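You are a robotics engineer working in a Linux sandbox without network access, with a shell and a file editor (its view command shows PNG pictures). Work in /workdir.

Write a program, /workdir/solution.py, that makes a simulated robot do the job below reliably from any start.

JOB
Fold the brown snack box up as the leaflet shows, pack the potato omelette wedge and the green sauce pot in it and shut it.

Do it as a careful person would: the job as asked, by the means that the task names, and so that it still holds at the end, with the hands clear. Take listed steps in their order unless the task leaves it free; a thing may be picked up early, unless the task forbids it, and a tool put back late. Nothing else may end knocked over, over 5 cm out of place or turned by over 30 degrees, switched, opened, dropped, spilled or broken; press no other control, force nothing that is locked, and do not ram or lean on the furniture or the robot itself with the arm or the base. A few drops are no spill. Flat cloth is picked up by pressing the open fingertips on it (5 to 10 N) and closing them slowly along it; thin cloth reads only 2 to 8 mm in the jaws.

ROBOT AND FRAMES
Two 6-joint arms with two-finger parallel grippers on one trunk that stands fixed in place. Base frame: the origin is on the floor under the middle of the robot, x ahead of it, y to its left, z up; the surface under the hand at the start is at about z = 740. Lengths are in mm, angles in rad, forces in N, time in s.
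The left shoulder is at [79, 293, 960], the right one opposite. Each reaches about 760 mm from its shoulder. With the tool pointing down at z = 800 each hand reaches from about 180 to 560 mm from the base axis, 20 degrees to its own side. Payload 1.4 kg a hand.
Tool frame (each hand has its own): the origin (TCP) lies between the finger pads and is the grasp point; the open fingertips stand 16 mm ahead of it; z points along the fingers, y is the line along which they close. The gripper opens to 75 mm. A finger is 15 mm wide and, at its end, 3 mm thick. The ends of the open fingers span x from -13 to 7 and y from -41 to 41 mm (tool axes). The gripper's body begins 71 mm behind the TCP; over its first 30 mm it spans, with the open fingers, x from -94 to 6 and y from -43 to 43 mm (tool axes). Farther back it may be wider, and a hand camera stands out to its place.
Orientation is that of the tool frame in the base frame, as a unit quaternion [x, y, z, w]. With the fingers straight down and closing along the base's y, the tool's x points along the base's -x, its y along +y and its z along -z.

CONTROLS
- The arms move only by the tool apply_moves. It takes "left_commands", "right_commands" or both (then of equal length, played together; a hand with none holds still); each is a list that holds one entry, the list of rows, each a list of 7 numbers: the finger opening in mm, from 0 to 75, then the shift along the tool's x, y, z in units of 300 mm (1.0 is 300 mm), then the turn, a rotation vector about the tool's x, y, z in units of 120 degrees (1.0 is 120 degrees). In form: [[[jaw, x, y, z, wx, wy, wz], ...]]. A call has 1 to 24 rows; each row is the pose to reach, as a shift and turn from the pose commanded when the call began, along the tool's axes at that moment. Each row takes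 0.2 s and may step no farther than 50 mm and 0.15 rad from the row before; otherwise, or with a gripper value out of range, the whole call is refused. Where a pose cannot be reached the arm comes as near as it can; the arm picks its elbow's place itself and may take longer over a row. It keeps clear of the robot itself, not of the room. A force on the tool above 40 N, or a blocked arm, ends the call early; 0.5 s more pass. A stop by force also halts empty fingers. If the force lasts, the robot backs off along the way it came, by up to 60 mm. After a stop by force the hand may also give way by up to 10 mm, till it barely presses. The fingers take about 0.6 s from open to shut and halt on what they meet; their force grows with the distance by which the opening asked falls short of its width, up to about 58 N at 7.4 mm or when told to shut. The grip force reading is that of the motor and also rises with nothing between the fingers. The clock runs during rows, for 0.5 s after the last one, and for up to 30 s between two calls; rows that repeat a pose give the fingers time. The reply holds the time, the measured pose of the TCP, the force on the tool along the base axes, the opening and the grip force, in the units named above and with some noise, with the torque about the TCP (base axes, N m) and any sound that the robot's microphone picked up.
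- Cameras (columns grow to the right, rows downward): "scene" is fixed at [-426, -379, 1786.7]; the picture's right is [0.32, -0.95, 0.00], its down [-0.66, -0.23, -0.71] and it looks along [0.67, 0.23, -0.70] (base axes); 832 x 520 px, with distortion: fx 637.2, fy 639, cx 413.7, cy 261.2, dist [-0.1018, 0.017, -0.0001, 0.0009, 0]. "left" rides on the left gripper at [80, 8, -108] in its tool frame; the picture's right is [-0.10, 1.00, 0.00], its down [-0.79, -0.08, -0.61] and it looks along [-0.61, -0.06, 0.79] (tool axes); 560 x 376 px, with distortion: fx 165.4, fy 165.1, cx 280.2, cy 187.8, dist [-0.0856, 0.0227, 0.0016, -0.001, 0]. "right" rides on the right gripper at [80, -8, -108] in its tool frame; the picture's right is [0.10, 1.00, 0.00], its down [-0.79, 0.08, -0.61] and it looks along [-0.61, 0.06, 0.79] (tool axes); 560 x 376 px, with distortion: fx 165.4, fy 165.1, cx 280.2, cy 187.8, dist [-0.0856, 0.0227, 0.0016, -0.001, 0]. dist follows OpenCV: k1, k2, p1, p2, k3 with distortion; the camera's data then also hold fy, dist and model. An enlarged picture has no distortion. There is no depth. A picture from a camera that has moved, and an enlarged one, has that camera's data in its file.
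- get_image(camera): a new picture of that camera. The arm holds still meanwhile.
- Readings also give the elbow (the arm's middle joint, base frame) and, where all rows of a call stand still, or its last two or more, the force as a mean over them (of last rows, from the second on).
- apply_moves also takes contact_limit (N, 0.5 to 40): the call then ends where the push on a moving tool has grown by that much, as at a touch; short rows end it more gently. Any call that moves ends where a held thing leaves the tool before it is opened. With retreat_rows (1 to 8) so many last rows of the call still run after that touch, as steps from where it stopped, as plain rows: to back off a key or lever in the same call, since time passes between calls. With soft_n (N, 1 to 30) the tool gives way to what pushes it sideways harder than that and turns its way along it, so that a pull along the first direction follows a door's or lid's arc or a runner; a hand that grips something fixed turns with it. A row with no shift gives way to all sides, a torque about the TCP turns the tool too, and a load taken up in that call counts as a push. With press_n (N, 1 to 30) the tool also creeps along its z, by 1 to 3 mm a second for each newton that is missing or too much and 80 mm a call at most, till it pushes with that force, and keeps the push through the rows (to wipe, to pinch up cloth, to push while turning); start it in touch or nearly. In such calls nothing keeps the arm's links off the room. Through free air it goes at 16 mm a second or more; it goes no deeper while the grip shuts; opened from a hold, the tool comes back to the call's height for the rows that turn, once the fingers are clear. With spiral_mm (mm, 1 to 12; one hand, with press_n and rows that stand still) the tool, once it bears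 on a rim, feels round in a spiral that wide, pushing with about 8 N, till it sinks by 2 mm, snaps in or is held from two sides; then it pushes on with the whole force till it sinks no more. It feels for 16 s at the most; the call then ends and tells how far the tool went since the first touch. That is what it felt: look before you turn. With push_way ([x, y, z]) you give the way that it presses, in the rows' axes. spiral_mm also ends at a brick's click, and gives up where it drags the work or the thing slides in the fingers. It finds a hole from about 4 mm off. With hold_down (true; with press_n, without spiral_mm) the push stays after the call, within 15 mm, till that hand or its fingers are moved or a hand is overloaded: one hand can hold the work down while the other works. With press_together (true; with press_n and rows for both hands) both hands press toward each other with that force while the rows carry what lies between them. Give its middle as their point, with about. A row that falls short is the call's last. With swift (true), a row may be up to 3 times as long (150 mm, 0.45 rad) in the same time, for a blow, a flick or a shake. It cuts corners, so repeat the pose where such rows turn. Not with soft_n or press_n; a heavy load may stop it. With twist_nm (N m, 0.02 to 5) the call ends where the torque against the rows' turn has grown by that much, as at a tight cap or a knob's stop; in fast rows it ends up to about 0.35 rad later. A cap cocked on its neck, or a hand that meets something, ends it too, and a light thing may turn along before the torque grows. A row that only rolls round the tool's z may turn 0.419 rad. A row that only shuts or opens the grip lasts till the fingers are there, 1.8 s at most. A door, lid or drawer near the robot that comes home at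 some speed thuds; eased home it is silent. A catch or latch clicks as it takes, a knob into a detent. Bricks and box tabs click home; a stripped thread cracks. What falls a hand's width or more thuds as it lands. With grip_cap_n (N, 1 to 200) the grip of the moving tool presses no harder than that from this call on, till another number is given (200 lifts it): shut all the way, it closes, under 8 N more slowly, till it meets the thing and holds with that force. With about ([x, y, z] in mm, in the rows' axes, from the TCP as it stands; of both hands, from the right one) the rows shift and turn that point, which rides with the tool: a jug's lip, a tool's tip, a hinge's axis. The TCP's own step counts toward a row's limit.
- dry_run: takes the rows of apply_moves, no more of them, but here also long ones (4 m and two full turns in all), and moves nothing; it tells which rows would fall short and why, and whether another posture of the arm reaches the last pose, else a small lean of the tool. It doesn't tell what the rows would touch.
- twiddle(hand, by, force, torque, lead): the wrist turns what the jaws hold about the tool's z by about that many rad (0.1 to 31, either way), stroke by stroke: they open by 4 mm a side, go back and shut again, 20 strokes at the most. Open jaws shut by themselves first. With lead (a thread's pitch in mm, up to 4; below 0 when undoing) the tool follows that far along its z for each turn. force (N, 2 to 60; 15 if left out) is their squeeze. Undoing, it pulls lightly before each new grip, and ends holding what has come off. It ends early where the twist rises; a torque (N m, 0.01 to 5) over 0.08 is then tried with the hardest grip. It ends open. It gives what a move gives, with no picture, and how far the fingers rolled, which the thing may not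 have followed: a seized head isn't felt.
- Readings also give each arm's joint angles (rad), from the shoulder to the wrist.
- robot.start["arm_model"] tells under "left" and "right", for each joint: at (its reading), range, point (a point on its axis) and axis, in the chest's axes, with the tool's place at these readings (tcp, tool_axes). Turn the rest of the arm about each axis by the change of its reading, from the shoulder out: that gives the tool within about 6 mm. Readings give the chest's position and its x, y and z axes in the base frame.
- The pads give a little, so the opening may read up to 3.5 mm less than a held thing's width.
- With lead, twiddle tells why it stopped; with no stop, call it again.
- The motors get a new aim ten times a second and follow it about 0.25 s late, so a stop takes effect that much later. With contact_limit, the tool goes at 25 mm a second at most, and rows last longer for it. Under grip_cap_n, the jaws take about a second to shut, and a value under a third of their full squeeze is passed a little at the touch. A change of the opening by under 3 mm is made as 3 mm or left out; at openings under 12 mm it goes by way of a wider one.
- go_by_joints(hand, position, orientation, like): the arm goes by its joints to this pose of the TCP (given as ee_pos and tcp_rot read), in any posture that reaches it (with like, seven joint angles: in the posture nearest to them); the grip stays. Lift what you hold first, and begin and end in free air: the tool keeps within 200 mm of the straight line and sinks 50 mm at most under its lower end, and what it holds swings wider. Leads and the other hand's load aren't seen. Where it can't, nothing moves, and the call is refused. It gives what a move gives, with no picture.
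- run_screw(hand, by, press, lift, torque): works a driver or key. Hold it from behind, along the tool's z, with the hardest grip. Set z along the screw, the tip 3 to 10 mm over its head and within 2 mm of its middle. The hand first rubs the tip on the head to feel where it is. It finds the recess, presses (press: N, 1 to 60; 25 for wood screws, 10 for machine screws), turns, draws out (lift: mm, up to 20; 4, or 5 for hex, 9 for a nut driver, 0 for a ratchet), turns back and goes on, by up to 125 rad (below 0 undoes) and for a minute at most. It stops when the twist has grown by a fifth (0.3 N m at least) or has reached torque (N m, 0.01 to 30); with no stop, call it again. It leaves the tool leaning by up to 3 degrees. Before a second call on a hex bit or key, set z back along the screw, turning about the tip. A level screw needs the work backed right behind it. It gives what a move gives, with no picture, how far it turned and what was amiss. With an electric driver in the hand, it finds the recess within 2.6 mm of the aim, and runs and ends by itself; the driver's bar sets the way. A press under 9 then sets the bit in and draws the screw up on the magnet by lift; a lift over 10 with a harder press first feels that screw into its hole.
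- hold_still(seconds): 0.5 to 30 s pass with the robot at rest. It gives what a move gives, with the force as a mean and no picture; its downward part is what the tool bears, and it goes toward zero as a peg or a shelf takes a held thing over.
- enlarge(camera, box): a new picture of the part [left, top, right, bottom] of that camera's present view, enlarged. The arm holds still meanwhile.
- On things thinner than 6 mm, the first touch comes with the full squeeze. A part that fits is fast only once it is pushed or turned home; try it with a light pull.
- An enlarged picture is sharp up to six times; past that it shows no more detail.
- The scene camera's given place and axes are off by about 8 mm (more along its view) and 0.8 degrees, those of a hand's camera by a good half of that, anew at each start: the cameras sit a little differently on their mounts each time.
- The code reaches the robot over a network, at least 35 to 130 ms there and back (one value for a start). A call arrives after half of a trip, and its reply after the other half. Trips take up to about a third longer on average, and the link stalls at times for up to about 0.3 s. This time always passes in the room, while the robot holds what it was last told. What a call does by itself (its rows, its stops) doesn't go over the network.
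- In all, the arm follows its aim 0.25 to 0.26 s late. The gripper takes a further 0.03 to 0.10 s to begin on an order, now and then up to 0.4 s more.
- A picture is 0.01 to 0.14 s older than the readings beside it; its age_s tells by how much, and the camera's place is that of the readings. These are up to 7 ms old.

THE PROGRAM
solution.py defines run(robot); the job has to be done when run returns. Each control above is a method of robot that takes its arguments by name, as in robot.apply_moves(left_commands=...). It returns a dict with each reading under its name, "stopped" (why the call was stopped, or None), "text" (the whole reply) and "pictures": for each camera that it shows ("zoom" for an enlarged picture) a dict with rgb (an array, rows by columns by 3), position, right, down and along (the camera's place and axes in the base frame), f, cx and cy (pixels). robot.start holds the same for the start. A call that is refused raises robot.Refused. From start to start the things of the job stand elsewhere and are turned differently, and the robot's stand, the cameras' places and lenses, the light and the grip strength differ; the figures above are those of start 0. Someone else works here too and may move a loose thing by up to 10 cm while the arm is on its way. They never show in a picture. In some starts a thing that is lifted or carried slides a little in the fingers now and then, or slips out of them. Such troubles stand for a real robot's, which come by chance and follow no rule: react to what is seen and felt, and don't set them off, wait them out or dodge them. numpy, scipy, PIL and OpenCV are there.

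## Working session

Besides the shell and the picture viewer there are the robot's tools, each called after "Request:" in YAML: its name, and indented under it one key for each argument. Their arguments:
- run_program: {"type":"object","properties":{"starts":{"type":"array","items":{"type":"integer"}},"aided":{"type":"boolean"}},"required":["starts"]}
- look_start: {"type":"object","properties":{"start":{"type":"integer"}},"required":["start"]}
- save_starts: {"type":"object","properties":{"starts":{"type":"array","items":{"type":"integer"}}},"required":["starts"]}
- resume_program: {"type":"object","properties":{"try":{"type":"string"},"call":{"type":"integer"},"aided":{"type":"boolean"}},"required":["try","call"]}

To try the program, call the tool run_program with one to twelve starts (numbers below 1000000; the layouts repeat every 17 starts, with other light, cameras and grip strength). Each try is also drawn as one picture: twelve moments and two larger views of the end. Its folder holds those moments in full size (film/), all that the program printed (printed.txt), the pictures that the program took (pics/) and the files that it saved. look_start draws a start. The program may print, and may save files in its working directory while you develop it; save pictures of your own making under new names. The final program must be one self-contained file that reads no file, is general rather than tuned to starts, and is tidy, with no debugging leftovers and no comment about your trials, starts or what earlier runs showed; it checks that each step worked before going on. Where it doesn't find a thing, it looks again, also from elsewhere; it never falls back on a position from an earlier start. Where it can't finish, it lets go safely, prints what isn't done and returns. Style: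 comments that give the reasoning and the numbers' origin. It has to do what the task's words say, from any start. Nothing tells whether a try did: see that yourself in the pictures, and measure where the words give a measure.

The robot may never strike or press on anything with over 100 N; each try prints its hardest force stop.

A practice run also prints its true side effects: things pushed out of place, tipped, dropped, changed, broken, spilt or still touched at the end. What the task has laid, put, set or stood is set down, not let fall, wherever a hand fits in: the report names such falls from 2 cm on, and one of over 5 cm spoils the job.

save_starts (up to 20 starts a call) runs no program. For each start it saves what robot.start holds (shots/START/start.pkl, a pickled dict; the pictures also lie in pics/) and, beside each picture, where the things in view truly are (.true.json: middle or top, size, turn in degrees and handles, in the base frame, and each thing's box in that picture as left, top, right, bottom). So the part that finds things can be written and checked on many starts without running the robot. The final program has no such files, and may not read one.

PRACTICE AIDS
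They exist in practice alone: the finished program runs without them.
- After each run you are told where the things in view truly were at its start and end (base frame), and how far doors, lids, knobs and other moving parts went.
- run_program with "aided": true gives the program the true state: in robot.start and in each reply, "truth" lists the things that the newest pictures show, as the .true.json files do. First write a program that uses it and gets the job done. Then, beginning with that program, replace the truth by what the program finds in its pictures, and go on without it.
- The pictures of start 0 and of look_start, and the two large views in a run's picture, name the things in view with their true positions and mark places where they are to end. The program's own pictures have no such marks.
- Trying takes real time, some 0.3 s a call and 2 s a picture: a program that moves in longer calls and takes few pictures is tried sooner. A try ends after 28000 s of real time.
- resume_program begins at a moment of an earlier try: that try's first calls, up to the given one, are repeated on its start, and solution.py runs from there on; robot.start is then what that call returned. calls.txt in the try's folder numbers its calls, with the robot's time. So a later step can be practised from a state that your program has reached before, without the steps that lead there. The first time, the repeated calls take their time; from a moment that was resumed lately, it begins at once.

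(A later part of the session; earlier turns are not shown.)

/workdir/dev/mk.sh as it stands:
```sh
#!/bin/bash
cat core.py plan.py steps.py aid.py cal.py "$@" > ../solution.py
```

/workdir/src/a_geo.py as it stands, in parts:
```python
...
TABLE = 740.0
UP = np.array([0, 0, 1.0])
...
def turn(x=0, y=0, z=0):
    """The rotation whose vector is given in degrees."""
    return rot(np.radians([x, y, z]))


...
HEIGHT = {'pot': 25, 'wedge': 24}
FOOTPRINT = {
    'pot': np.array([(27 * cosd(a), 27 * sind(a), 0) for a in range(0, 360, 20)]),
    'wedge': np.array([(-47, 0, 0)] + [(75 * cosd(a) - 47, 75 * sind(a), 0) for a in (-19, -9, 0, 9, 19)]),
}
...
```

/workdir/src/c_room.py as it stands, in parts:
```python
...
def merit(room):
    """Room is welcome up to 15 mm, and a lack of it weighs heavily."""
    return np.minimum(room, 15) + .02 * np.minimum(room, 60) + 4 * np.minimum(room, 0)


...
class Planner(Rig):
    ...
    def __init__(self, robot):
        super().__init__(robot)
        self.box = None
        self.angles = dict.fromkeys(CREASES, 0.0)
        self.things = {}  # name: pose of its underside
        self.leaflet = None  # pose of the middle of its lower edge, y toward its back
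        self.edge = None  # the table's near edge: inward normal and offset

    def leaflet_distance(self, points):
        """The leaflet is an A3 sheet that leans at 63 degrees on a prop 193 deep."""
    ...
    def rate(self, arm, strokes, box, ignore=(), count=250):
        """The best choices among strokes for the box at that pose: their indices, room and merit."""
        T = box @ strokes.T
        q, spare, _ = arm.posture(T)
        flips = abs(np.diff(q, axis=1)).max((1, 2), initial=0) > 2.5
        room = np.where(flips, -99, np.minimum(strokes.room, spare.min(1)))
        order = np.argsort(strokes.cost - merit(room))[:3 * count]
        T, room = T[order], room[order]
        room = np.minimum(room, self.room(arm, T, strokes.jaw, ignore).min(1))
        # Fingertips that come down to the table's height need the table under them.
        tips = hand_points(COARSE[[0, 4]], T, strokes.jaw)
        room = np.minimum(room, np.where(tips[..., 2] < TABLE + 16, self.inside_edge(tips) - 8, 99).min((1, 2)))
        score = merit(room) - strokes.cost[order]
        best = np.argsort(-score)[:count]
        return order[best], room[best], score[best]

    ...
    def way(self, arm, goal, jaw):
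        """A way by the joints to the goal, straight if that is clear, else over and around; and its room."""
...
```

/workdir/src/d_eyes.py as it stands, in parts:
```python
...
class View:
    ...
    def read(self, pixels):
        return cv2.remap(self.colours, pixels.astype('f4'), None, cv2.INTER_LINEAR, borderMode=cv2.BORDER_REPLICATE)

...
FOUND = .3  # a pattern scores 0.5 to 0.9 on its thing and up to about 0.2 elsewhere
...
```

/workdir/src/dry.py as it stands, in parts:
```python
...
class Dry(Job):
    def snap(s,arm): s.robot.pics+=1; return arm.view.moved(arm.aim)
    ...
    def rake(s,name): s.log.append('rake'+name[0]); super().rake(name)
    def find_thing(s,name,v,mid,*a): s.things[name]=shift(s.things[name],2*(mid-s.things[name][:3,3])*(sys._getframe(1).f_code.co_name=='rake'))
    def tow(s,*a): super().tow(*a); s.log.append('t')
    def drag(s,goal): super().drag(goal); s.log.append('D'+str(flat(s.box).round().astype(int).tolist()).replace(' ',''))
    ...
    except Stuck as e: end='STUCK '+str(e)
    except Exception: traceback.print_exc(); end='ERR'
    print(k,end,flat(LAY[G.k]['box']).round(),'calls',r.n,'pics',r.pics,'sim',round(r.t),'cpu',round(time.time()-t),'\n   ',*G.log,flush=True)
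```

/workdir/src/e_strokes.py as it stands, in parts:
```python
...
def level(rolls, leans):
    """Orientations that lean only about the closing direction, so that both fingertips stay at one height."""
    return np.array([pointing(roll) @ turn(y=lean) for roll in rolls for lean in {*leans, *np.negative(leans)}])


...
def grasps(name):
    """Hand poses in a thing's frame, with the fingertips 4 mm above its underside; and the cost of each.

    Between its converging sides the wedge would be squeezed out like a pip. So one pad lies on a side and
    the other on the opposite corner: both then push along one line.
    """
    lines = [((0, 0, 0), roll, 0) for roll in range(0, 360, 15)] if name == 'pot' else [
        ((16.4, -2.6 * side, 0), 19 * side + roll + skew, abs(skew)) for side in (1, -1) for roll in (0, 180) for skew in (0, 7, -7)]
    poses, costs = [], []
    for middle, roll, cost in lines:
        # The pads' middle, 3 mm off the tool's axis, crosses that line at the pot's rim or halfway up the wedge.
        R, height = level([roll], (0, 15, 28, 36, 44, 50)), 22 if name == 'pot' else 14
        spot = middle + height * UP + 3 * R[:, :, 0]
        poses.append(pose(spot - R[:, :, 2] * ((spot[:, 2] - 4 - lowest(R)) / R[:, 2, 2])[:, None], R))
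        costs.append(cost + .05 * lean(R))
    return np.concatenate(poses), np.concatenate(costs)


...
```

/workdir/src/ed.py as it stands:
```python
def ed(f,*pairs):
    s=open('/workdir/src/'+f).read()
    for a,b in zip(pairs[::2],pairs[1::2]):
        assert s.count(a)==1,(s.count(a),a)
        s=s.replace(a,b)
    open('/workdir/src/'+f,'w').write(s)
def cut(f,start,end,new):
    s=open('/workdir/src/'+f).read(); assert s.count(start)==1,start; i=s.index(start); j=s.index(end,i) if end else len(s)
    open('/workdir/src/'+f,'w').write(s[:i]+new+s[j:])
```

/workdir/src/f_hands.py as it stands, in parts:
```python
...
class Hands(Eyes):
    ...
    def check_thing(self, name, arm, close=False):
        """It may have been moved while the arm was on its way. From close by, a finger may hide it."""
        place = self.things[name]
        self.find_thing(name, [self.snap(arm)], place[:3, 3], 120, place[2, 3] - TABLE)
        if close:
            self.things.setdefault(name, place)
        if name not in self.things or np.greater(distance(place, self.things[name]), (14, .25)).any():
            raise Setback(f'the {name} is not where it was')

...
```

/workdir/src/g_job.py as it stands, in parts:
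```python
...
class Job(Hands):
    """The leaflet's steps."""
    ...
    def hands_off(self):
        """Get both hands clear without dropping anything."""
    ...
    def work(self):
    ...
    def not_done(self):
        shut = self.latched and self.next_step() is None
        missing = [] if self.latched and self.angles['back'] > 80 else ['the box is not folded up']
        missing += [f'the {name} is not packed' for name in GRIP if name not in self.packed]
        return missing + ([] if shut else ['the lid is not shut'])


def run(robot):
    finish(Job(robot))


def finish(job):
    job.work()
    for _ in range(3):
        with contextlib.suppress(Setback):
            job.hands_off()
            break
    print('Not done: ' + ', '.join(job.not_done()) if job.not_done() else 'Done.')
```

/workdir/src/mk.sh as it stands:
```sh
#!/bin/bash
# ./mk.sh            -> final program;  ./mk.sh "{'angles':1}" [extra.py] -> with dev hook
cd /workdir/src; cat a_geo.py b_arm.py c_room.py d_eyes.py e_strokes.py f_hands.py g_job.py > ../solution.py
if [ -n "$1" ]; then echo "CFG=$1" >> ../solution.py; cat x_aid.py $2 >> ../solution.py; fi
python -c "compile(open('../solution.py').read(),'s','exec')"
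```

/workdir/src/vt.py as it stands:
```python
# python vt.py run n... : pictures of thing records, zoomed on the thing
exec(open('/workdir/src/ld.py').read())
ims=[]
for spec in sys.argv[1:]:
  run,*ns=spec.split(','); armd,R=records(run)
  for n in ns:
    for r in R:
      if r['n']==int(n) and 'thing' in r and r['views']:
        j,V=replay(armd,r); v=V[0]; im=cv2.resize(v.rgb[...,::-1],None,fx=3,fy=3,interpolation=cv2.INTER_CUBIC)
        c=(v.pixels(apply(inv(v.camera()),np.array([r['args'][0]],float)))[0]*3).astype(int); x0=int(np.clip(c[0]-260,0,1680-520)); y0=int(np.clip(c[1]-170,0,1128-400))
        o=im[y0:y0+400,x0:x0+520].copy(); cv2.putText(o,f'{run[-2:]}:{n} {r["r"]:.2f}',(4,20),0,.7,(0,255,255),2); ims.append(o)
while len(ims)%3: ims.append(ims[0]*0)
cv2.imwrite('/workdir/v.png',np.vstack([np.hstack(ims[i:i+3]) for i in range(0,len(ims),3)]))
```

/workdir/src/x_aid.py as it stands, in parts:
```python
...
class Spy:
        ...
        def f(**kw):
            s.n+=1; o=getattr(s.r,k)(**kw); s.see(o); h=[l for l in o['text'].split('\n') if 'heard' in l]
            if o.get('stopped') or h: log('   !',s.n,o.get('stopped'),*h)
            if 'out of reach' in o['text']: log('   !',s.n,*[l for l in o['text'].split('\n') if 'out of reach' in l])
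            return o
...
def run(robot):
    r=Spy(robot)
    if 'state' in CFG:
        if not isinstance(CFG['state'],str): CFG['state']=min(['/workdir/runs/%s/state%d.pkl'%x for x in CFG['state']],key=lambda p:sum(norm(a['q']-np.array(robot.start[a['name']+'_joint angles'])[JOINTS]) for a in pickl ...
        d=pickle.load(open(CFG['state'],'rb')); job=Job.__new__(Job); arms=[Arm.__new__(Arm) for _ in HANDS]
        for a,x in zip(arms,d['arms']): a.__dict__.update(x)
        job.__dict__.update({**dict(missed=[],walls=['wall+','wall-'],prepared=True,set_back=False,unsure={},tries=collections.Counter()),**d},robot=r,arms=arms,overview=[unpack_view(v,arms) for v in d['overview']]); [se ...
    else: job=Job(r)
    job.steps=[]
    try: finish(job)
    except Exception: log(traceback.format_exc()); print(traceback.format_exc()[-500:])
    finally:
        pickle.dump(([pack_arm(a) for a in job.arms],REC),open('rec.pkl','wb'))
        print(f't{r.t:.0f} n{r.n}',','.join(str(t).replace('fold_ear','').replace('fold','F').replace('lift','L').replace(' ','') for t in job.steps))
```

```bash
cd /workdir/src; python - <<'E'
from ed import *
ed('e_strokes.py','''    lines = [((0, 0, 0), roll, 0) for roll in range(0, 360, 15)] if name == 'pot' else [
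        ((16.4, -2.6 * side, 0), 19 * side + roll + skew, abs(skew)) for side in (1, -1) for roll in (0, 180) for skew in (0, 7, -7)]
''','''    lines = [(np.zeros(3), roll, 0) for roll in range(0, 360, 15)]
    if name == 'wedge':
        lines = [(FOOTPRINT[name][corner] + turn(z=19 * side + skew) @ [0, 23 * side, 0], 19 * side + skew + roll, abs(skew))
                 for corner, side in ((1, 1), (-1, -1)) for roll in (0, 180) for skew in (0, 7, -7)]
''','''        # The pads' middle, 3 mm off the tool's axis, crosses that line at the pot's rim or halfway up the wedge.
        R, height = level([roll], (0, 15, 28, 36, 44, 50)), 22 if name == 'pot' else 14
        spot = middle + height * UP + 3 * R[:, :, 0]
''','''        # The pads' middle, 3 mm off the tool's axis, crosses that line just under the top: leaning fingers reach well past it.
        R = level([roll], (0, 15, 28, 36, 44, 50))
        spot = middle + (HEIGHT[name] - 3) * UP + 3 * R[:, :, 0]
''')
ed('f_hands.py','''        """It may have been moved while the arm was on its way. From close by, a finger may hide it."""
        place = self.things[name]
        self.find_thing(name, [self.snap(arm)], place[:3, 3], 120, place[2, 3] - TABLE)
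        if close:
            self.things.setdefault(name, place)
''','''        """It may have been moved while the arm was on its way. From close by, a finger or glare may hide part of it."""
        place = self.things[name]
        if self.find_thing(name, [self.snap(arm)], place[:3, 3], 120, place[2, 3] - TABLE) < 2 * FOUND and close:
            self.things[name] = place
''')
ed('c_room.py','''        self.edge = None  # the table's near edge: inward normal and offset
''','''        self.edge = None  # the table's near edge: inward normal and offset
        self.variety = 0  # grows while a step keeps failing, so that other strokes get their turn
''','''        order = np.argsort(strokes.cost - merit(room))[:3 * count]
''','''        cost = strokes.cost + np.random.default_rng(self.variety).uniform(0, 4 * self.variety, len(T))
        order = np.argsort(cost - merit(room))[:3 * count]
''','''        score = merit(room) - strokes.cost[order]
''','''        score = merit(room) - cost[order]
''')
ed('g_job.py','''                return
            try:
''','''                return
            self.variety = 0 if step == self.lift else max(self.tries[key] - 2, 0)  # lift keeps its own account
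            try:
''')
E
python - <<'E'
exec(open('/workdir/src/ld.py').read())
G,c=grasps('wedge'); print(len(G)); 
for k in (0,1,5,11,22,66,67): print(G[k][:3,3],G[k][:3,2],G[k][:3,1],c[k].round(1))
for corner, side in ((1, 1), (-1, -1)): print(FOOTPRINT['wedge'][corner] + turn(z=19 * side) @ [0, 23 * side, 0])
E
export OMP_NUM_THREADS=1; (python dry.py 0 2 5 6 > /tmp/d1.txt 2>&1 &) ; timeout 560 python dry.py 1 4 10 13 14 16 > /tmp/d2.txt 2>&1; sleep 15; cat /tmp/d1.txt /tmp/d2.txt | sed 's/.*raise_lid/   /'
```

```text
132
[19.26 -1.69  4.  ] [ 0.  0. -1.] [ 0.33 -0.95  0.  ] 0.0
[29.39  1.79  7.23] [ 0.56  0.19 -0.81] [ 0.33 -0.95  0.  ] 1.8
[ 6.43 -6.11  8.21] [-0.72 -0.25 -0.64] [ 0.33 -0.95  0.  ] 2.5
[16.53 -2.43  4.  ] [ 0.  0. -1.] [ 0.44 -0.9   0.  ] 7.0
[22.07 -1.3   4.  ] [ 0.  0. -1.] [ 0.21 -0.98  0.  ] 7.0
[19.26  1.69  4.  ] [ 0.  0. -1.] [-0.33 -0.95  0.  ] 0.0
[29.39 -1.79  7.23] [ 0.56 -0.19 -0.81] [-0.33 -0.95  0.  ] 1.8
[16.43 -2.67  0.  ]
[16.43  2.67  0.  ]
Traceback (most recent call last):
  File "/workdir/src/dry.py", line 51, in <module>
    try: G.work(); end=G.not_done() or 'OK'
         ~~~~~~^^
  File "g_job.py", line 433, in work
    step(*arguments)
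    ~~~~^^^^^^^^^^^^
  File "g_job.py", line 69, in lift
    plan = self.arrange(*self.lifting(name))
  File "/workdir/src/dry.py", line 45, in arrange
    t=time.time(); p=super().arrange(*d); f=sys._getframe(1); s.log.append(f"{f.f_code.co_name.replace('fold_','')}{f.f_locals.get('name','')[-2:]}:{p.arm.name[0].upper()}{p.room:.0f}"+(f'({time.time()-t:.0f}s)' if time.time()-t>6 else '')); return p
                     ~~~~~~~~~~~~~~~^^^^
  File "f_hands.py", line 174, in arrange
    self.clear_way(goal, demands[0], 12 if stays or self.handles() else 28)  # a sliding blank may turn a little
    ~~~~~~~~~~~~~~^^^^^^^^^^^^^^^^^^^^^^^^^^^^^^^^^^^^^^^^^^^^^^^^^^^^^^^^^
  File "f_hands.py", line 193, in clear_way
    self.park(name, on_the_way)
    ~~~~~~~~~^^^^^^^^^^^^^^^^^^
  File "/workdir/src/dry.py", line 43, in park
    def park(s,name,b): super().park(name,b); s.log.append(f'P{name[0]}'+str(flat(s.things[name])[:2].round().astype(int).tolist()).replace(' ',''))
                        ~~~~~~~~~~~~^^^^^^^^
  File "f_hands.py", line 304, in park
    if not best or not self.carry(name, places, np.repeat([cost for cost, _ in best], 8)):
                       ~~~~~~~~~~^^^^^^^^^^^^^^^^^^^^^^^^^^^^^^^^^^^^^^^^^^^^^^^^^^^^^^^^
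  File "f_hands.py", line 361, in carry
    self.take_up(arm, name, grip, height)
    ~~~~~~~~~~~~^^^^^^^^^^^^^^^^^^^^^^^^^
  File "/workdir/src/dry.py", line 46, in take_up
    def take_up(s,arm,name,grip,h): s.log.append(f'{name}:{arm.name[0].upper()}{lean(grip):.0f}'); super().take_up(arm,name,grip,h)
                                                                                                   ~~~~~~~~~~~~~~~^^^^^^^^^^^^^^^^^
  File "f_hands.py", line 370, in take_up
    self.check_thing(name, arm, close=not hover)
    ~~~~~~~~~~~~~~~~^^^^^^^^^^^^^^^^^^^^^^^^^^^^
  File "f_hands.py", line 335, in check_thing
    if self.find_thing(name, [self.snap(arm)], place[:3, 3], 120, place[2, 3] - TABLE) < 2 * FOUND and close:
       ^^^^^^^^^^^^^^^^^^^^^^^^^^^^^^^^^^^^^^^^^^^^^^^^^^^^^^^^^^^^^^^^^^^^^^^^^^^^^^^^^^^^^^^^^^^
TypeError: '<' not supported between instances of 'NoneType' and 'float'
0 ERR [400. -16. -41.] calls 5 pics 1 sim 12 cpu 2 
    (1s) pot:L15
Traceback (most recent call last):
  File "/workdir/src/dry.py", line 51, in <module>
    try: G.work(); end=G.not_done() or 'OK'
         ~~~~~~^^
  File "g_job.py", line 433, in work
    step(*arguments)
    ~~~~^^^^^^^^^^^^
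  File "g_job.py", line 69, in lift
    plan = self.arrange(*self.lifting(name))
  File "/workdir/src/dry.py", line 45, in arrange
    t=time.time(); p=super().arrange(*d); f=sys._getframe(1); s.log.append(f"{f.f_code.co_name.replace('fold_','')}{f.f_locals.get('name','')[-2:]}:{p.arm.name[0].upper()}{p.room:.0f}"+(f'({time.time()-t:.0f}s)' if time.time()-t>6 else '')); return p
                     ~~~~~~~~~~~~~~~^^^^
  File "f_hands.py", line 174, in arrange
    self.clear_way(goal, demands[0], 12 if stays or self.handles() else 28)  # a sliding blank may turn a little
    ~~~~~~~~~~~~~~^^^^^^^^^^^^^^^^^^^^^^^^^^^^^^^^^^^^^^^^^^^^^^^^^^^^^^^^^
  File "f_hands.py", line 193, in clear_way
    self.park(name, on_the_way)
    ~~~~~~~~~^^^^^^^^^^^^^^^^^^
  File "/workdir/src/dry.py", line 43, in park
    def park(s,name,b): super().park(name,b); s.log.append(f'P{name[0]}'+str(flat(s.things[name])[:2].round().astype(int).tolist()).replace(' ',''))
                        ~~~~~~~~~~~~^^^^^^^^
  File "f_hands.py", line 304, in park
    if not best or not self.carry(name, places, np.repeat([cost for cost, _ in best], 8)):
                       ~~~~~~~~~~^^^^^^^^^^^^^^^^^^^^^^^^^^^^^^^^^^^^^^^^^^^^^^^^^^^^^^^^
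  File "f_hands.py", line 361, in carry
    self.take_up(arm, name, grip, height)
    ~~~~~~~~~~~~^^^^^^^^^^^^^^^^^^^^^^^^^
  File "/workdir/src/dry.py", line 46, in take_up
    def take_up(s,arm,name,grip,h): s.log.append(f'{name}:{arm.name[0].upper()}{lean(grip):.0f}'); super().take_up(arm,name,grip,h)
                                                                                                   ~~~~~~~~~~~~~~~^^^^^^^^^^^^^^^^^
  File "f_hands.py", line 370, in take_up
    self.check_thing(name, arm, close=not hover)
    ~~~~~~~~~~~~~~~~^^^^^^^^^^^^^^^^^^^^^^^^^^^^
  File "f_hands.py", line 335, in check_thing
    if self.find_thing(name, [self.snap(arm)], place[:3, 3], 120, place[2, 3] - TABLE) < 2 * FOUND and close:
       ^^^^^^^^^^^^^^^^^^^^^^^^^^^^^^^^^^^^^^^^^^^^^^^^^^^^^^^^^^^^^^^^^^^^^^^^^^^^^^^^^^^^^^^^^^^
TypeError: '<' not supported between instances of 'NoneType' and 'float'
2 ERR [ 467. -155.    8.] calls 5 pics 1 sim 11 cpu 4 
    (2s) pot:L0
Traceback (most recent call last):
  File "/workdir/src/dry.py", line 51, in <module>
    try: G.work(); end=G.not_done() or 'OK'
         ~~~~~~^^
  File "g_job.py", line 433, in work
    step(*arguments)
    ~~~~^^^^^^^^^^^^
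  File "g_job.py", line 267, in pack
    if not self.carry(name, places[room > 0], -.5 * np.minimum(room[room > 0], 8)):
           ~~~~~~~~~~^^^^^^^^^^^^^^^^^^^^^^^^^^^^^^^^^^^^^^^^^^^^^^^^^^^^^^^^^^^^^
  File "f_hands.py", line 361, in carry
    self.take_up(arm, name, grip, height)
    ~~~~~~~~~~~~^^^^^^^^^^^^^^^^^^^^^^^^^
  File "/workdir/src/dry.py", line 46, in take_up
    def take_up(s,arm,name,grip,h): s.log.append(f'{name}:{arm.name[0].upper()}{lean(grip):.0f}'); super().take_up(arm,name,grip,h)
                                                                                                   ~~~~~~~~~~~~~~~^^^^^^^^^^^^^^^^^
  File "f_hands.py", line 370, in take_up
    self.check_thing(name, arm, close=not hover)
    ~~~~~~~~~~~~~~~~^^^^^^^^^^^^^^^^^^^^^^^^^^^^
  File "f_hands.py", line 335, in check_thing
    if self.find_thing(name, [self.snap(arm)], place[:3, 3], 120, place[2, 3] - TABLE) < 2 * FOUND and close:
       ^^^^^^^^^^^^^^^^^^^^^^^^^^^^^^^^^^^^^^^^^^^^^^^^^^^^^^^^^^^^^^^^^^^^^^^^^^^^^^^^^^^^^^^^^^^
TypeError: '<' not supported between instances of 'NoneType' and 'float'
5 ERR [ 437. -143.  -75.] calls 183 pics 49 sim 544 cpu 19 
   :L8 pot:L36
Traceback (most recent call last):
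  File "/workdir/src/dry.py", line 51, in <module>
    try: G.work(); end=G.not_done() or 'OK'
         ~~~~~~^^
  File "g_job.py", line 433, in work
    step(*arguments)
    ~~~~^^^^^^^^^^^^
  File "g_job.py", line 267, in pack
    if not self.carry(name, places[room > 0], -.5 * np.minimum(room[room > 0], 8)):
           ~~~~~~~~~~^^^^^^^^^^^^^^^^^^^^^^^^^^^^^^^^^^^^^^^^^^^^^^^^^^^^^^^^^^^^^
  File "f_hands.py", line 361, in carry
    self.take_up(arm, name, grip, height)
    ~~~~~~~~~~~~^^^^^^^^^^^^^^^^^^^^^^^^^
  File "/workdir/src/dry.py", line 46, in take_up
    def take_up(s,arm,name,grip,h): s.log.append(f'{name}:{arm.name[0].upper()}{lean(grip):.0f}'); super().take_up(arm,name,grip,h)
                                                                                                   ~~~~~~~~~~~~~~~^^^^^^^^^^^^^^^^^
  File "f_hands.py", line 370, in take_up
    self.check_thing(name, arm, close=not hover)
    ~~~~~~~~~~~~~~~~^^^^^^^^^^^^^^^^^^^^^^^^^^^^
  File "f_hands.py", line 335, in check_thing
    if self.find_thing(name, [self.snap(arm)], place[:3, 3], 120, place[2, 3] - TABLE) < 2 * FOUND and close:
       ^^^^^^^^^^^^^^^^^^^^^^^^^^^^^^^^^^^^^^^^^^^^^^^^^^^^^^^^^^^^^^^^^^^^^^^^^^^^^^^^^^^^^^^^^^^
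TypeError: '<' not supported between instances of 'NoneType' and 'float'
  view ['wall-', 'ear-'] 2 [0.47, 4.07]
6 ERR [ 429. -130.  -12.] calls 195 pics 52 sim 574 cpu 23 
   :L8 pot:R50
Traceback (most recent call last):
  File "/workdir/src/dry.py", line 51, in <module>
    try: G.work(); end=G.not_done() or 'OK'
         ~~~~~~^^
  File "g_job.py", line 433, in work
    step(*arguments)
    ~~~~^^^^^^^^^^^^
  File "g_job.py", line 69, in lift
    plan = self.arrange(*self.lifting(name))
  File "/workdir/src/dry.py", line 45, in arrange
    t=time.time(); p=super().arrange(*d); f=sys._getframe(1); s.log.append(f"{f.f_code.co_name.replace('fold_','')}{f.f_locals.get('name','')[-2:]}:{p.arm.name[0].upper()}{p.room:.0f}"+(f'({time.time()-t:.0f}s)' if time.time()-t>6 else '')); return p
                     ~~~~~~~~~~~~~~~^^^^
  File "f_hands.py", line 174, in arrange
    self.clear_way(goal, demands[0], 12 if stays or self.handles() else 28)  # a sliding blank may turn a little
    ~~~~~~~~~~~~~~^^^^^^^^^^^^^^^^^^^^^^^^^^^^^^^^^^^^^^^^^^^^^^^^^^^^^^^^^
  File "f_hands.py", line 193, in clear_way
    self.park(name, on_the_way)
    ~~~~~~~~~^^^^^^^^^^^^^^^^^^
  File "/workdir/src/dry.py", line 43, in park
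    def park(s,name,b): super().park(name,b); s.log.append(f'P{name[0]}'+str(flat(s.things[name])[:2].round().astype(int).tolist()).replace(' ',''))
                        ~~~~~~~~~~~~^^^^^^^^
  File "f_hands.py", line 304, in park
    if not best or not self.carry(name, places, np.repeat([cost for cost, _ in best], 8)):
                       ~~~~~~~~~~^^^^^^^^^^^^^^^^^^^^^^^^^^^^^^^^^^^^^^^^^^^^^^^^^^^^^^^^
  File "f_hands.py", line 361, in carry
    self.take_up(arm, name, grip, height)
    ~~~~~~~~~~~~^^^^^^^^^^^^^^^^^^^^^^^^^
  File "/workdir/src/dry.py", line 46, in take_up
    def take_up(s,arm,name,grip,h): s.log.append(f'{name}:{arm.name[0].upper()}{lean(grip):.0f}'); super().take_up(arm,name,grip,h)
                                                                                                   ~~~~~~~~~~~~~~~^^^^^^^^^^^^^^^^^
  File "f_hands.py", line 370, in take_up
    self.check_thing(name, arm, close=not hover)
    ~~~~~~~~~~~~~~~~^^^^^^^^^^^^^^^^^^^^^^^^^^^^
  File "f_hands.py", line 335, in check_thing
    if self.find_thing(name, [self.snap(arm)], place[:3, 3], 120, place[2, 3] - TABLE) < 2 * FOUND and close:
       ^^^^^^^^^^^^^^^^^^^^^^^^^^^^^^^^^^^^^^^^^^^^^^^^^^^^^^^^^^^^^^^^^^^^^^^^^^^^^^^^^^^^^^^^^^^
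TypeError: '<' not supported between instances of 'NoneType' and 'float'
1 ERR [ 303. -105.  -69.] calls 6 pics 1 sim 16 cpu 2 
    (1s) pot:L0
Traceback (most recent call last):
  File "/workdir/src/dry.py", line 51, in <module>
    try: G.work(); end=G.not_done() or 'OK'
         ~~~~~~^^
  File "g_job.py", line 433, in work
    step(*arguments)
    ~~~~^^^^^^^^^^^^
  File "g_job.py", line 69, in lift
    plan = self.arrange(*self.lifting(name))
  File "/workdir/src/dry.py", line 45, in arrange
    t=time.time(); p=super().arrange(*d); f=sys._getframe(1); s.log.append(f"{f.f_code.co_name.replace('fold_','')}{f.f_locals.get('name','')[-2:]}:{p.arm.name[0].upper()}{p.room:.0f}"+(f'({time.time()-t:.0f}s)' if time.time()-t>6 else '')); return p
                     ~~~~~~~~~~~~~~~^^^^
  File "f_hands.py", line 174, in arrange
    self.clear_way(goal, demands[0], 12 if stays or self.handles() else 28)  # a sliding blank may turn a little
    ~~~~~~~~~~~~~~^^^^^^^^^^^^^^^^^^^^^^^^^^^^^^^^^^^^^^^^^^^^^^^^^^^^^^^^^
  File "f_hands.py", line 193, in clear_way
    self.park(name, on_the_way)
    ~~~~~~~~~^^^^^^^^^^^^^^^^^^
  File "/workdir/src/dry.py", line 43, in park
    def park(s,name,b): super().park(name,b); s.log.append(f'P{name[0]}'+str(flat(s.things[name])[:2].round().astype(int).tolist()).replace(' ',''))
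                        ~~~~~~~~~~~~^^^^^^^^
  File "f_hands.py", line 304, in park
    if not best or not self.carry(name, places, np.repeat([cost for cost, _ in best], 8)):
                       ~~~~~~~~~~^^^^^^^^^^^^^^^^^^^^^^^^^^^^^^^^^^^^^^^^^^^^^^^^^^^^^^^^
  File "f_hands.py", line 361, in carry
    self.take_up(arm, name, grip, height)
    ~~~~~~~~~~~~^^^^^^^^^^^^^^^^^^^^^^^^^
  File "/workdir/src/dry.py", line 46, in take_up
    def take_up(s,arm,name,grip,h): s.log.append(f'{name}:{arm.name[0].upper()}{lean(grip):.0f}'); super().take_up(arm,name,grip,h)
                                                                                                   ~~~~~~~~~~~~~~~^^^^^^^^^^^^^^^^^
  File "f_hands.py", line 370, in take_up
    self.check_thing(name, arm, close=not hover)
    ~~~~~~~~~~~~~~~~^^^^^^^^^^^^^^^^^^^^^^^^^^^^
  File "f_hands.py", line 335, in check_thing
    if self.find_thing(name, [self.snap(arm)], place[:3, 3], 120, place[2, 3] - TABLE) < 2 * FOUND and close:
       ^^^^^^^^^^^^^^^^^^^^^^^^^^^^^^^^^^^^^^^^^^^^^^^^^^^^^^^^^^^^^^^^^^^^^^^^^^^^^^^^^^^^^^^^^^^
TypeError: '<' not supported between instances of 'NoneType' and 'float'
4 ERR [ 395. -249.  -48.] calls 28 pics 7 sim 81 cpu 6 
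    (1s) liftl-:R15 foldl-:L19 pot:L0
Traceback (most recent call last):
  File "/workdir/src/dry.py", line 51, in <module>
    try: G.work(); end=G.not_done() or 'OK'
         ~~~~~~^^
  File "g_job.py", line 433, in work
    step(*arguments)
    ~~~~^^^^^^^^^^^^
  File "g_job.py", line 69, in lift
    plan = self.arrange(*self.lifting(name))
  File "/workdir/src/dry.py", line 45, in arrange
    t=time.time(); p=super().arrange(*d); f=sys._getframe(1); s.log.append(f"{f.f_code.co_name.replace('fold_','')}{f.f_locals.get('name','')[-2:]}:{p.arm.name[0].upper()}{p.room:.0f}"+(f'({time.time()-t:.0f}s)' if time.time()-t>6 else '')); return p
                     ~~~~~~~~~~~~~~~^^^^
  File "f_hands.py", line 174, in arrange
    self.clear_way(goal, demands[0], 12 if stays or self.handles() else 28)  # a sliding blank may turn a little
    ~~~~~~~~~~~~~~^^^^^^^^^^^^^^^^^^^^^^^^^^^^^^^^^^^^^^^^^^^^^^^^^^^^^^^^^
  File "f_hands.py", line 193, in clear_way
    self.park(name, on_the_way)
    ~~~~~~~~~^^^^^^^^^^^^^^^^^^
  File "/workdir/src/dry.py", line 43, in park
    def park(s,name,b): super().park(name,b); s.log.append(f'P{name[0]}'+str(flat(s.things[name])[:2].round().astype(int).tolist()).replace(' ',''))
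                        ~~~~~~~~~~~~^^^^^^^^
  File "f_hands.py", line 304, in park
    if not best or not self.carry(name, places, np.repeat([cost for cost, _ in best], 8)):
                       ~~~~~~~~~~^^^^^^^^^^^^^^^^^^^^^^^^^^^^^^^^^^^^^^^^^^^^^^^^^^^^^^^^
  File "f_hands.py", line 361, in carry
    self.take_up(arm, name, grip, height)
    ~~~~~~~~~~~~^^^^^^^^^^^^^^^^^^^^^^^^^
  File "/workdir/src/dry.py", line 46, in take_up
    def take_up(s,arm,name,grip,h): s.log.append(f'{name}:{arm.name[0].upper()}{lean(grip):.0f}'); super().take_up(arm,name,grip,h)
                                                                                                   ~~~~~~~~~~~~~~~^^^^^^^^^^^^^^^^^
  File "f_hands.py", line 370, in take_up
    self.check_thing(name, arm, close=not hover)
    ~~~~~~~~~~~~~~~~^^^^^^^^^^^^^^^^^^^^^^^^^^^^
  File "f_hands.py", line 335, in check_thing
    if self.find_thing(name, [self.snap(arm)], place[:3, 3], 120, place[2, 3] - TABLE) < 2 * FOUND and close:
       ^^^^^^^^^^^^^^^^^^^^^^^^^^^^^^^^^^^^^^^^^^^^^^^^^^^^^^^^^^^^^^^^^^^^^^^^^^^^^^^^^^^^^^^^^^^
TypeError: '<' not supported between instances of 'NoneType' and 'float'
10 ERR [ 412. -144.  -29.] calls 38 pics 9 sim 116 cpu 6 
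    (1s) liftl+:R15 foldl+:R18 lifter:R14 pot:L0
Traceback (most recent call last):
  File "/workdir/src/dry.py", line 51, in <module>
    try: G.work(); end=G.not_done() or 'OK'
         ~~~~~~^^
  File "g_job.py", line 433, in work
    step(*arguments)
    ~~~~^^^^^^^^^^^^
  File "g_job.py", line 69, in lift
    plan = self.arrange(*self.lifting(name))
  File "/workdir/src/dry.py", line 45, in arrange
    t=time.time(); p=super().arrange(*d); f=sys._getframe(1); s.log.append(f"{f.f_code.co_name.replace('fold_','')}{f.f_locals.get('name','')[-2:]}:{p.arm.name[0].upper()}{p.room:.0f}"+(f'({time.time()-t:.0f}s)' if time.time()-t>6 else '')); return p
                     ~~~~~~~~~~~~~~~^^^^
  File "f_hands.py", line 174, in arrange
    self.clear_way(goal, demands[0], 12 if stays or self.handles() else 28)  # a sliding blank may turn a little
    ~~~~~~~~~~~~~~^^^^^^^^^^^^^^^^^^^^^^^^^^^^^^^^^^^^^^^^^^^^^^^^^^^^^^^^^
  File "f_hands.py", line 193, in clear_way
    self.park(name, on_the_way)
    ~~~~~~~~~^^^^^^^^^^^^^^^^^^
  File "/workdir/src/dry.py", line 43, in park
    def park(s,name,b): super().park(name,b); s.log.append(f'P{name[0]}'+str(flat(s.things[name])[:2].round().astype(int).tolist()).replace(' ',''))
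                        ~~~~~~~~~~~~^^^^^^^^
  File "f_hands.py", line 304, in park
    if not best or not self.carry(name, places, np.repeat([cost for cost, _ in best], 8)):
                       ~~~~~~~~~~^^^^^^^^^^^^^^^^^^^^^^^^^^^^^^^^^^^^^^^^^^^^^^^^^^^^^^^^
  File "f_hands.py", line 361, in carry
    self.take_up(arm, name, grip, height)
    ~~~~~~~~~~~~^^^^^^^^^^^^^^^^^^^^^^^^^
  File "/workdir/src/dry.py", line 46, in take_up
    def take_up(s,arm,name,grip,h): s.log.append(f'{name}:{arm.name[0].upper()}{lean(grip):.0f}'); super().take_up(arm,name,grip,h)
                                                                                                   ~~~~~~~~~~~~~~~^^^^^^^^^^^^^^^^^
  File "f_hands.py", line 370, in take_up
    self.check_thing(name, arm, close=not hover)
    ~~~~~~~~~~~~~~~~^^^^^^^^^^^^^^^^^^^^^^^^^^^^
  File "f_hands.py", line 335, in check_thing
    if self.find_thing(name, [self.snap(arm)], place[:3, 3], 120, place[2, 3] - TABLE) < 2 * FOUND and close:
       ^^^^^^^^^^^^^^^^^^^^^^^^^^^^^^^^^^^^^^^^^^^^^^^^^^^^^^^^^^^^^^^^^^^^^^^^^^^^^^^^^^^^^^^^^^^
TypeError: '<' not supported between instances of 'NoneType' and 'float'
13 ERR [331. -86. -44.] calls 39 pics 9 sim 121 cpu 5 
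    (1s) liftl+:R15 foldl+:R15 lifter:R4 wedge:L28
Traceback (most recent call last):
  File "/workdir/src/dry.py", line 51, in <module>
    try: G.work(); end=G.not_done() or 'OK'
         ~~~~~~^^
  File "g_job.py", line 433, in work
    step(*arguments)
    ~~~~^^^^^^^^^^^^
  File "g_job.py", line 267, in pack
    if not self.carry(name, places[room > 0], -.5 * np.minimum(room[room > 0], 8)):
           ~~~~~~~~~~^^^^^^^^^^^^^^^^^^^^^^^^^^^^^^^^^^^^^^^^^^^^^^^^^^^^^^^^^^^^^
  File "f_hands.py", line 361, in carry
    self.take_up(arm, name, grip, height)
    ~~~~~~~~~~~~^^^^^^^^^^^^^^^^^^^^^^^^^
  File "/workdir/src/dry.py", line 46, in take_up
    def take_up(s,arm,name,grip,h): s.log.append(f'{name}:{arm.name[0].upper()}{lean(grip):.0f}'); super().take_up(arm,name,grip,h)
                                                                                                   ~~~~~~~~~~~~~~~^^^^^^^^^^^^^^^^^
  File "f_hands.py", line 370, in take_up
    self.check_thing(name, arm, close=not hover)
    ~~~~~~~~~~~~~~~~^^^^^^^^^^^^^^^^^^^^^^^^^^^^
  File "f_hands.py", line 335, in check_thing
    if self.find_thing(name, [self.snap(arm)], place[:3, 3], 120, place[2, 3] - TABLE) < 2 * FOUND and close:
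       ^^^^^^^^^^^^^^^^^^^^^^^^^^^^^^^^^^^^^^^^^^^^^^^^^^^^^^^^^^^^^^^^^^^^^^^^^^^^^^^^^^^^^^^^^^^
TypeError: '<' not supported between instances of 'NoneType' and 'float'
14 ERR [ 398. -208.  -35.] calls 188 pics 49 sim 568 cpu 39 
   :L8 pot:L0
Traceback (most recent call last):
  File "/workdir/src/dry.py", line 51, in <module>
    try: G.work(); end=G.not_done() or 'OK'
         ~~~~~~^^
  File "g_job.py", line 433, in work
    step(*arguments)
    ~~~~^^^^^^^^^^^^
  File "g_job.py", line 69, in lift
    plan = self.arrange(*self.lifting(name))
  File "/workdir/src/dry.py", line 45, in arrange
    t=time.time(); p=super().arrange(*d); f=sys._getframe(1); s.log.append(f"{f.f_code.co_name.replace('fold_','')}{f.f_locals.get('name','')[-2:]}:{p.arm.name[0].upper()}{p.room:.0f}"+(f'({time.time()-t:.0f}s)' if time.time()-t>6 else '')); return p
                     ~~~~~~~~~~~~~~~^^^^
  File "f_hands.py", line 174, in arrange
    self.clear_way(goal, demands[0], 12 if stays or self.handles() else 28)  # a sliding blank may turn a little
    ~~~~~~~~~~~~~~^^^^^^^^^^^^^^^^^^^^^^^^^^^^^^^^^^^^^^^^^^^^^^^^^^^^^^^^^
  File "f_hands.py", line 193, in clear_way
    self.park(name, on_the_way)
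    ~~~~~~~~~^^^^^^^^^^^^^^^^^^
  File "/workdir/src/dry.py", line 43, in park
    def park(s,name,b): super().park(name,b); s.log.append(f'P{name[0]}'+str(flat(s.things[name])[:2].round().astype(int).tolist()).replace(' ',''))
                        ~~~~~~~~~~~~^^^^^^^^
  File "f_hands.py", line 304, in park
    if not best or not self.carry(name, places, np.repeat([cost for cost, _ in best], 8)):
                       ~~~~~~~~~~^^^^^^^^^^^^^^^^^^^^^^^^^^^^^^^^^^^^^^^^^^^^^^^^^^^^^^^^
  File "f_hands.py", line 361, in carry
    self.take_up(arm, name, grip, height)
    ~~~~~~~~~~~~^^^^^^^^^^^^^^^^^^^^^^^^^
  File "/workdir/src/dry.py", line 46, in take_up
    def take_up(s,arm,name,grip,h): s.log.append(f'{name}:{arm.name[0].upper()}{lean(grip):.0f}'); super().take_up(arm,name,grip,h)
                                                                                                   ~~~~~~~~~~~~~~~^^^^^^^^^^^^^^^^^
  File "f_hands.py", line 370, in take_up
    self.check_thing(name, arm, close=not hover)
    ~~~~~~~~~~~~~~~~^^^^^^^^^^^^^^^^^^^^^^^^^^^^
  File "f_hands.py", line 335, in check_thing
    if self.find_thing(name, [self.snap(arm)], place[:3, 3], 120, place[2, 3] - TABLE) < 2 * FOUND and close:
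       ^^^^^^^^^^^^^^^^^^^^^^^^^^^^^^^^^^^^^^^^^^^^^^^^^^^^^^^^^^^^^^^^^^^^^^^^^^^^^^^^^^^^^^^^^^^
TypeError: '<' not supported between instances of 'NoneType' and 'float'
16 ERR [448. -51. -15.] calls 5 pics 1 sim 13 cpu 1 
    (0s) wedge:L15
```

```bash
cd /workdir/src; python - <<'E'
from ed import *
ed('dry.py',"*(sys._getframe(1).f_code.co_name=='rake'))\n","*(sys._getframe(1).f_code.co_name=='rake')); return 1\n","traceback.print_exc(); end='ERR'","end='ERR '+repr(sys.exc_info()[1])[:80]+str([(f.name,f.lineno) for f in traceback.extract_tb(sys.exc_info()[2])[-2:]])")
E
export OMP_NUM_THREADS=1; (python dry.py 0 2 5 6 > /tmp/d1.txt 2>&1 &) ; timeout 560 python dry.py 1 4 10 13 14 16 > /tmp/d2.txt 2>&1; sleep 15; cat /tmp/d1.txt /tmp/d2.txt | sed 's/.*raise_lid/   /' | cut -c1-200 | head -30; ./mk.sh "{}"
```

```text
0 OK [400. -16. -41.] calls 275 pics 74 sim 780 cpu 30 
   :L8 pot:L28 wedge:R50 Pw[472,136] wedge:L15 lower_lid:L26 tuck_flap:L42 press_lid:R24
2 OK [ 467. -155.    8.] calls 330 pics 90 sim 910 cpu 75 
   :L8(19s) pot:L36 wedge:L28 Pw[448,172] wedge:R44 t D[444,-63,-8] lower_lid:L41 tuck_flap:L31 press_lid:R20
5 OK [ 437. -143.  -75.] calls 255 pics 69 sim 742 cpu 22 
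   :L8 pot:L36 wedge:R50 Pw[544,136] wedge:L28 lower_lid:L32 tuck_flap:L48 press_lid:R24
  view ['wall-', 'ear-'] 2 [0.47, 4.07]
pack wedge: the wedge had to be drawn nearer first
6 OK [ 429. -130.  -12.] calls 259 pics 71 sim 752 cpu 28 
   :L8 pot:R50 rakew wedge:L44 lower_lid:L32 tuck_flap:L48 press_lid:R24
1 OK [ 303. -105.  -69.] calls 280 pics 76 sim 793 cpu 32 
   :L8 pot:L0 wedge:L15 lower_lid:L26 tuck_flap:L42 press_lid:R24
4 OK [ 395. -249.  -48.] calls 267 pics 72 sim 752 cpu 31 
   :L8 pot:L0 wedge:L15 lower_lid:L31 tuck_flap:L48 press_lid:R24
10 OK [ 412. -144.  -29.] calls 256 pics 69 sim 743 cpu 29 
   :L8 pot:L0 wedge:L50 lower_lid:L31 tuck_flap:L48 press_lid:R24
13 OK [331. -86. -44.] calls 254 pics 69 sim 724 cpu 24 
   :L8 pot:L50 wedge:L44 lower_lid:L26 tuck_flap:L28 press_lid:R22
14 OK [ 398. -208.  -35.] calls 246 pics 66 sim 728 cpu 43 
   :L8 pot:L0 wedge:L44 lower_lid:L32 tuck_flap:L48 press_lid:R24
16 OK [448. -51. -15.] calls 260 pics 71 sim 738 cpu 27 
   :L8 pot:L44 wedge:L15 lower_lid:L26 tuck_flap:L28 press_lid:R22
```

```bash
cd /workdir/src; python - <<'E'
from ed import *
ed('g_job.py','''def run(robot):
    finish(Job(robot))


def finish(job):
    job.work()
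''','''def run(robot):
    job = Job(robot)
    job.work()
''')
ed('x_aid.py','''def run(robot):
    r=Spy(robot)
''','''def finish(job):
    job.work()
    for _ in range(3):
        with contextlib.suppress(Setback):
            job.hands_off()
            break
    print('Not done: ' + ', '.join(job.not_done()) if job.not_done() else 'Done.')
def run(robot):
    r=Spy(robot)
''',"dict(missed=[],","dict(variety=0,missed=[],")
E
./mk.sh; head -40 ../solution.py; awk '{n=length($0); if(n>120) c++; if(n>135) d++} END{print NR, c, d}' ../solution.py; python -m pyflakes ../solution.py 2>&1 | head
```

```text
"""Fold the flat snack box, pack the omelette wedge and the sauce pot, and shut the lid.

The box is a chain of rigid panels. One filter fits that model to the hand cameras' pictures and so
follows the box's place, every crease's angle and the arms' own errors. Each step is chosen from the
angles last seen, so a step that did not work is done again. Lengths are in mm, forces in N, crease
angles in degrees. Poses are 4 x 4 matrices; a hand's pose is that of the middle of its fingertips.
"""
import collections
import contextlib
import copy
import itertools
import math
import re

import cv2
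import numpy as np

HANDS = ('left', 'right')
TABLE = 740.0
UP = np.array([0, 0, 1.0])
rad = math.radians


class Setback(Exception):
    """A step cannot go on as planned; the hands withdraw and the job is looked at afresh."""


# ------------------------------------------------------------------ geometry

def sind(angle):
    return math.sin(rad(angle))


def cosd(angle):
    return math.cos(rad(angle))


def norm(v):
    return np.linalg.norm(v, axis=-1)

2286 55 6
python3.13: No module named pyflakes
```

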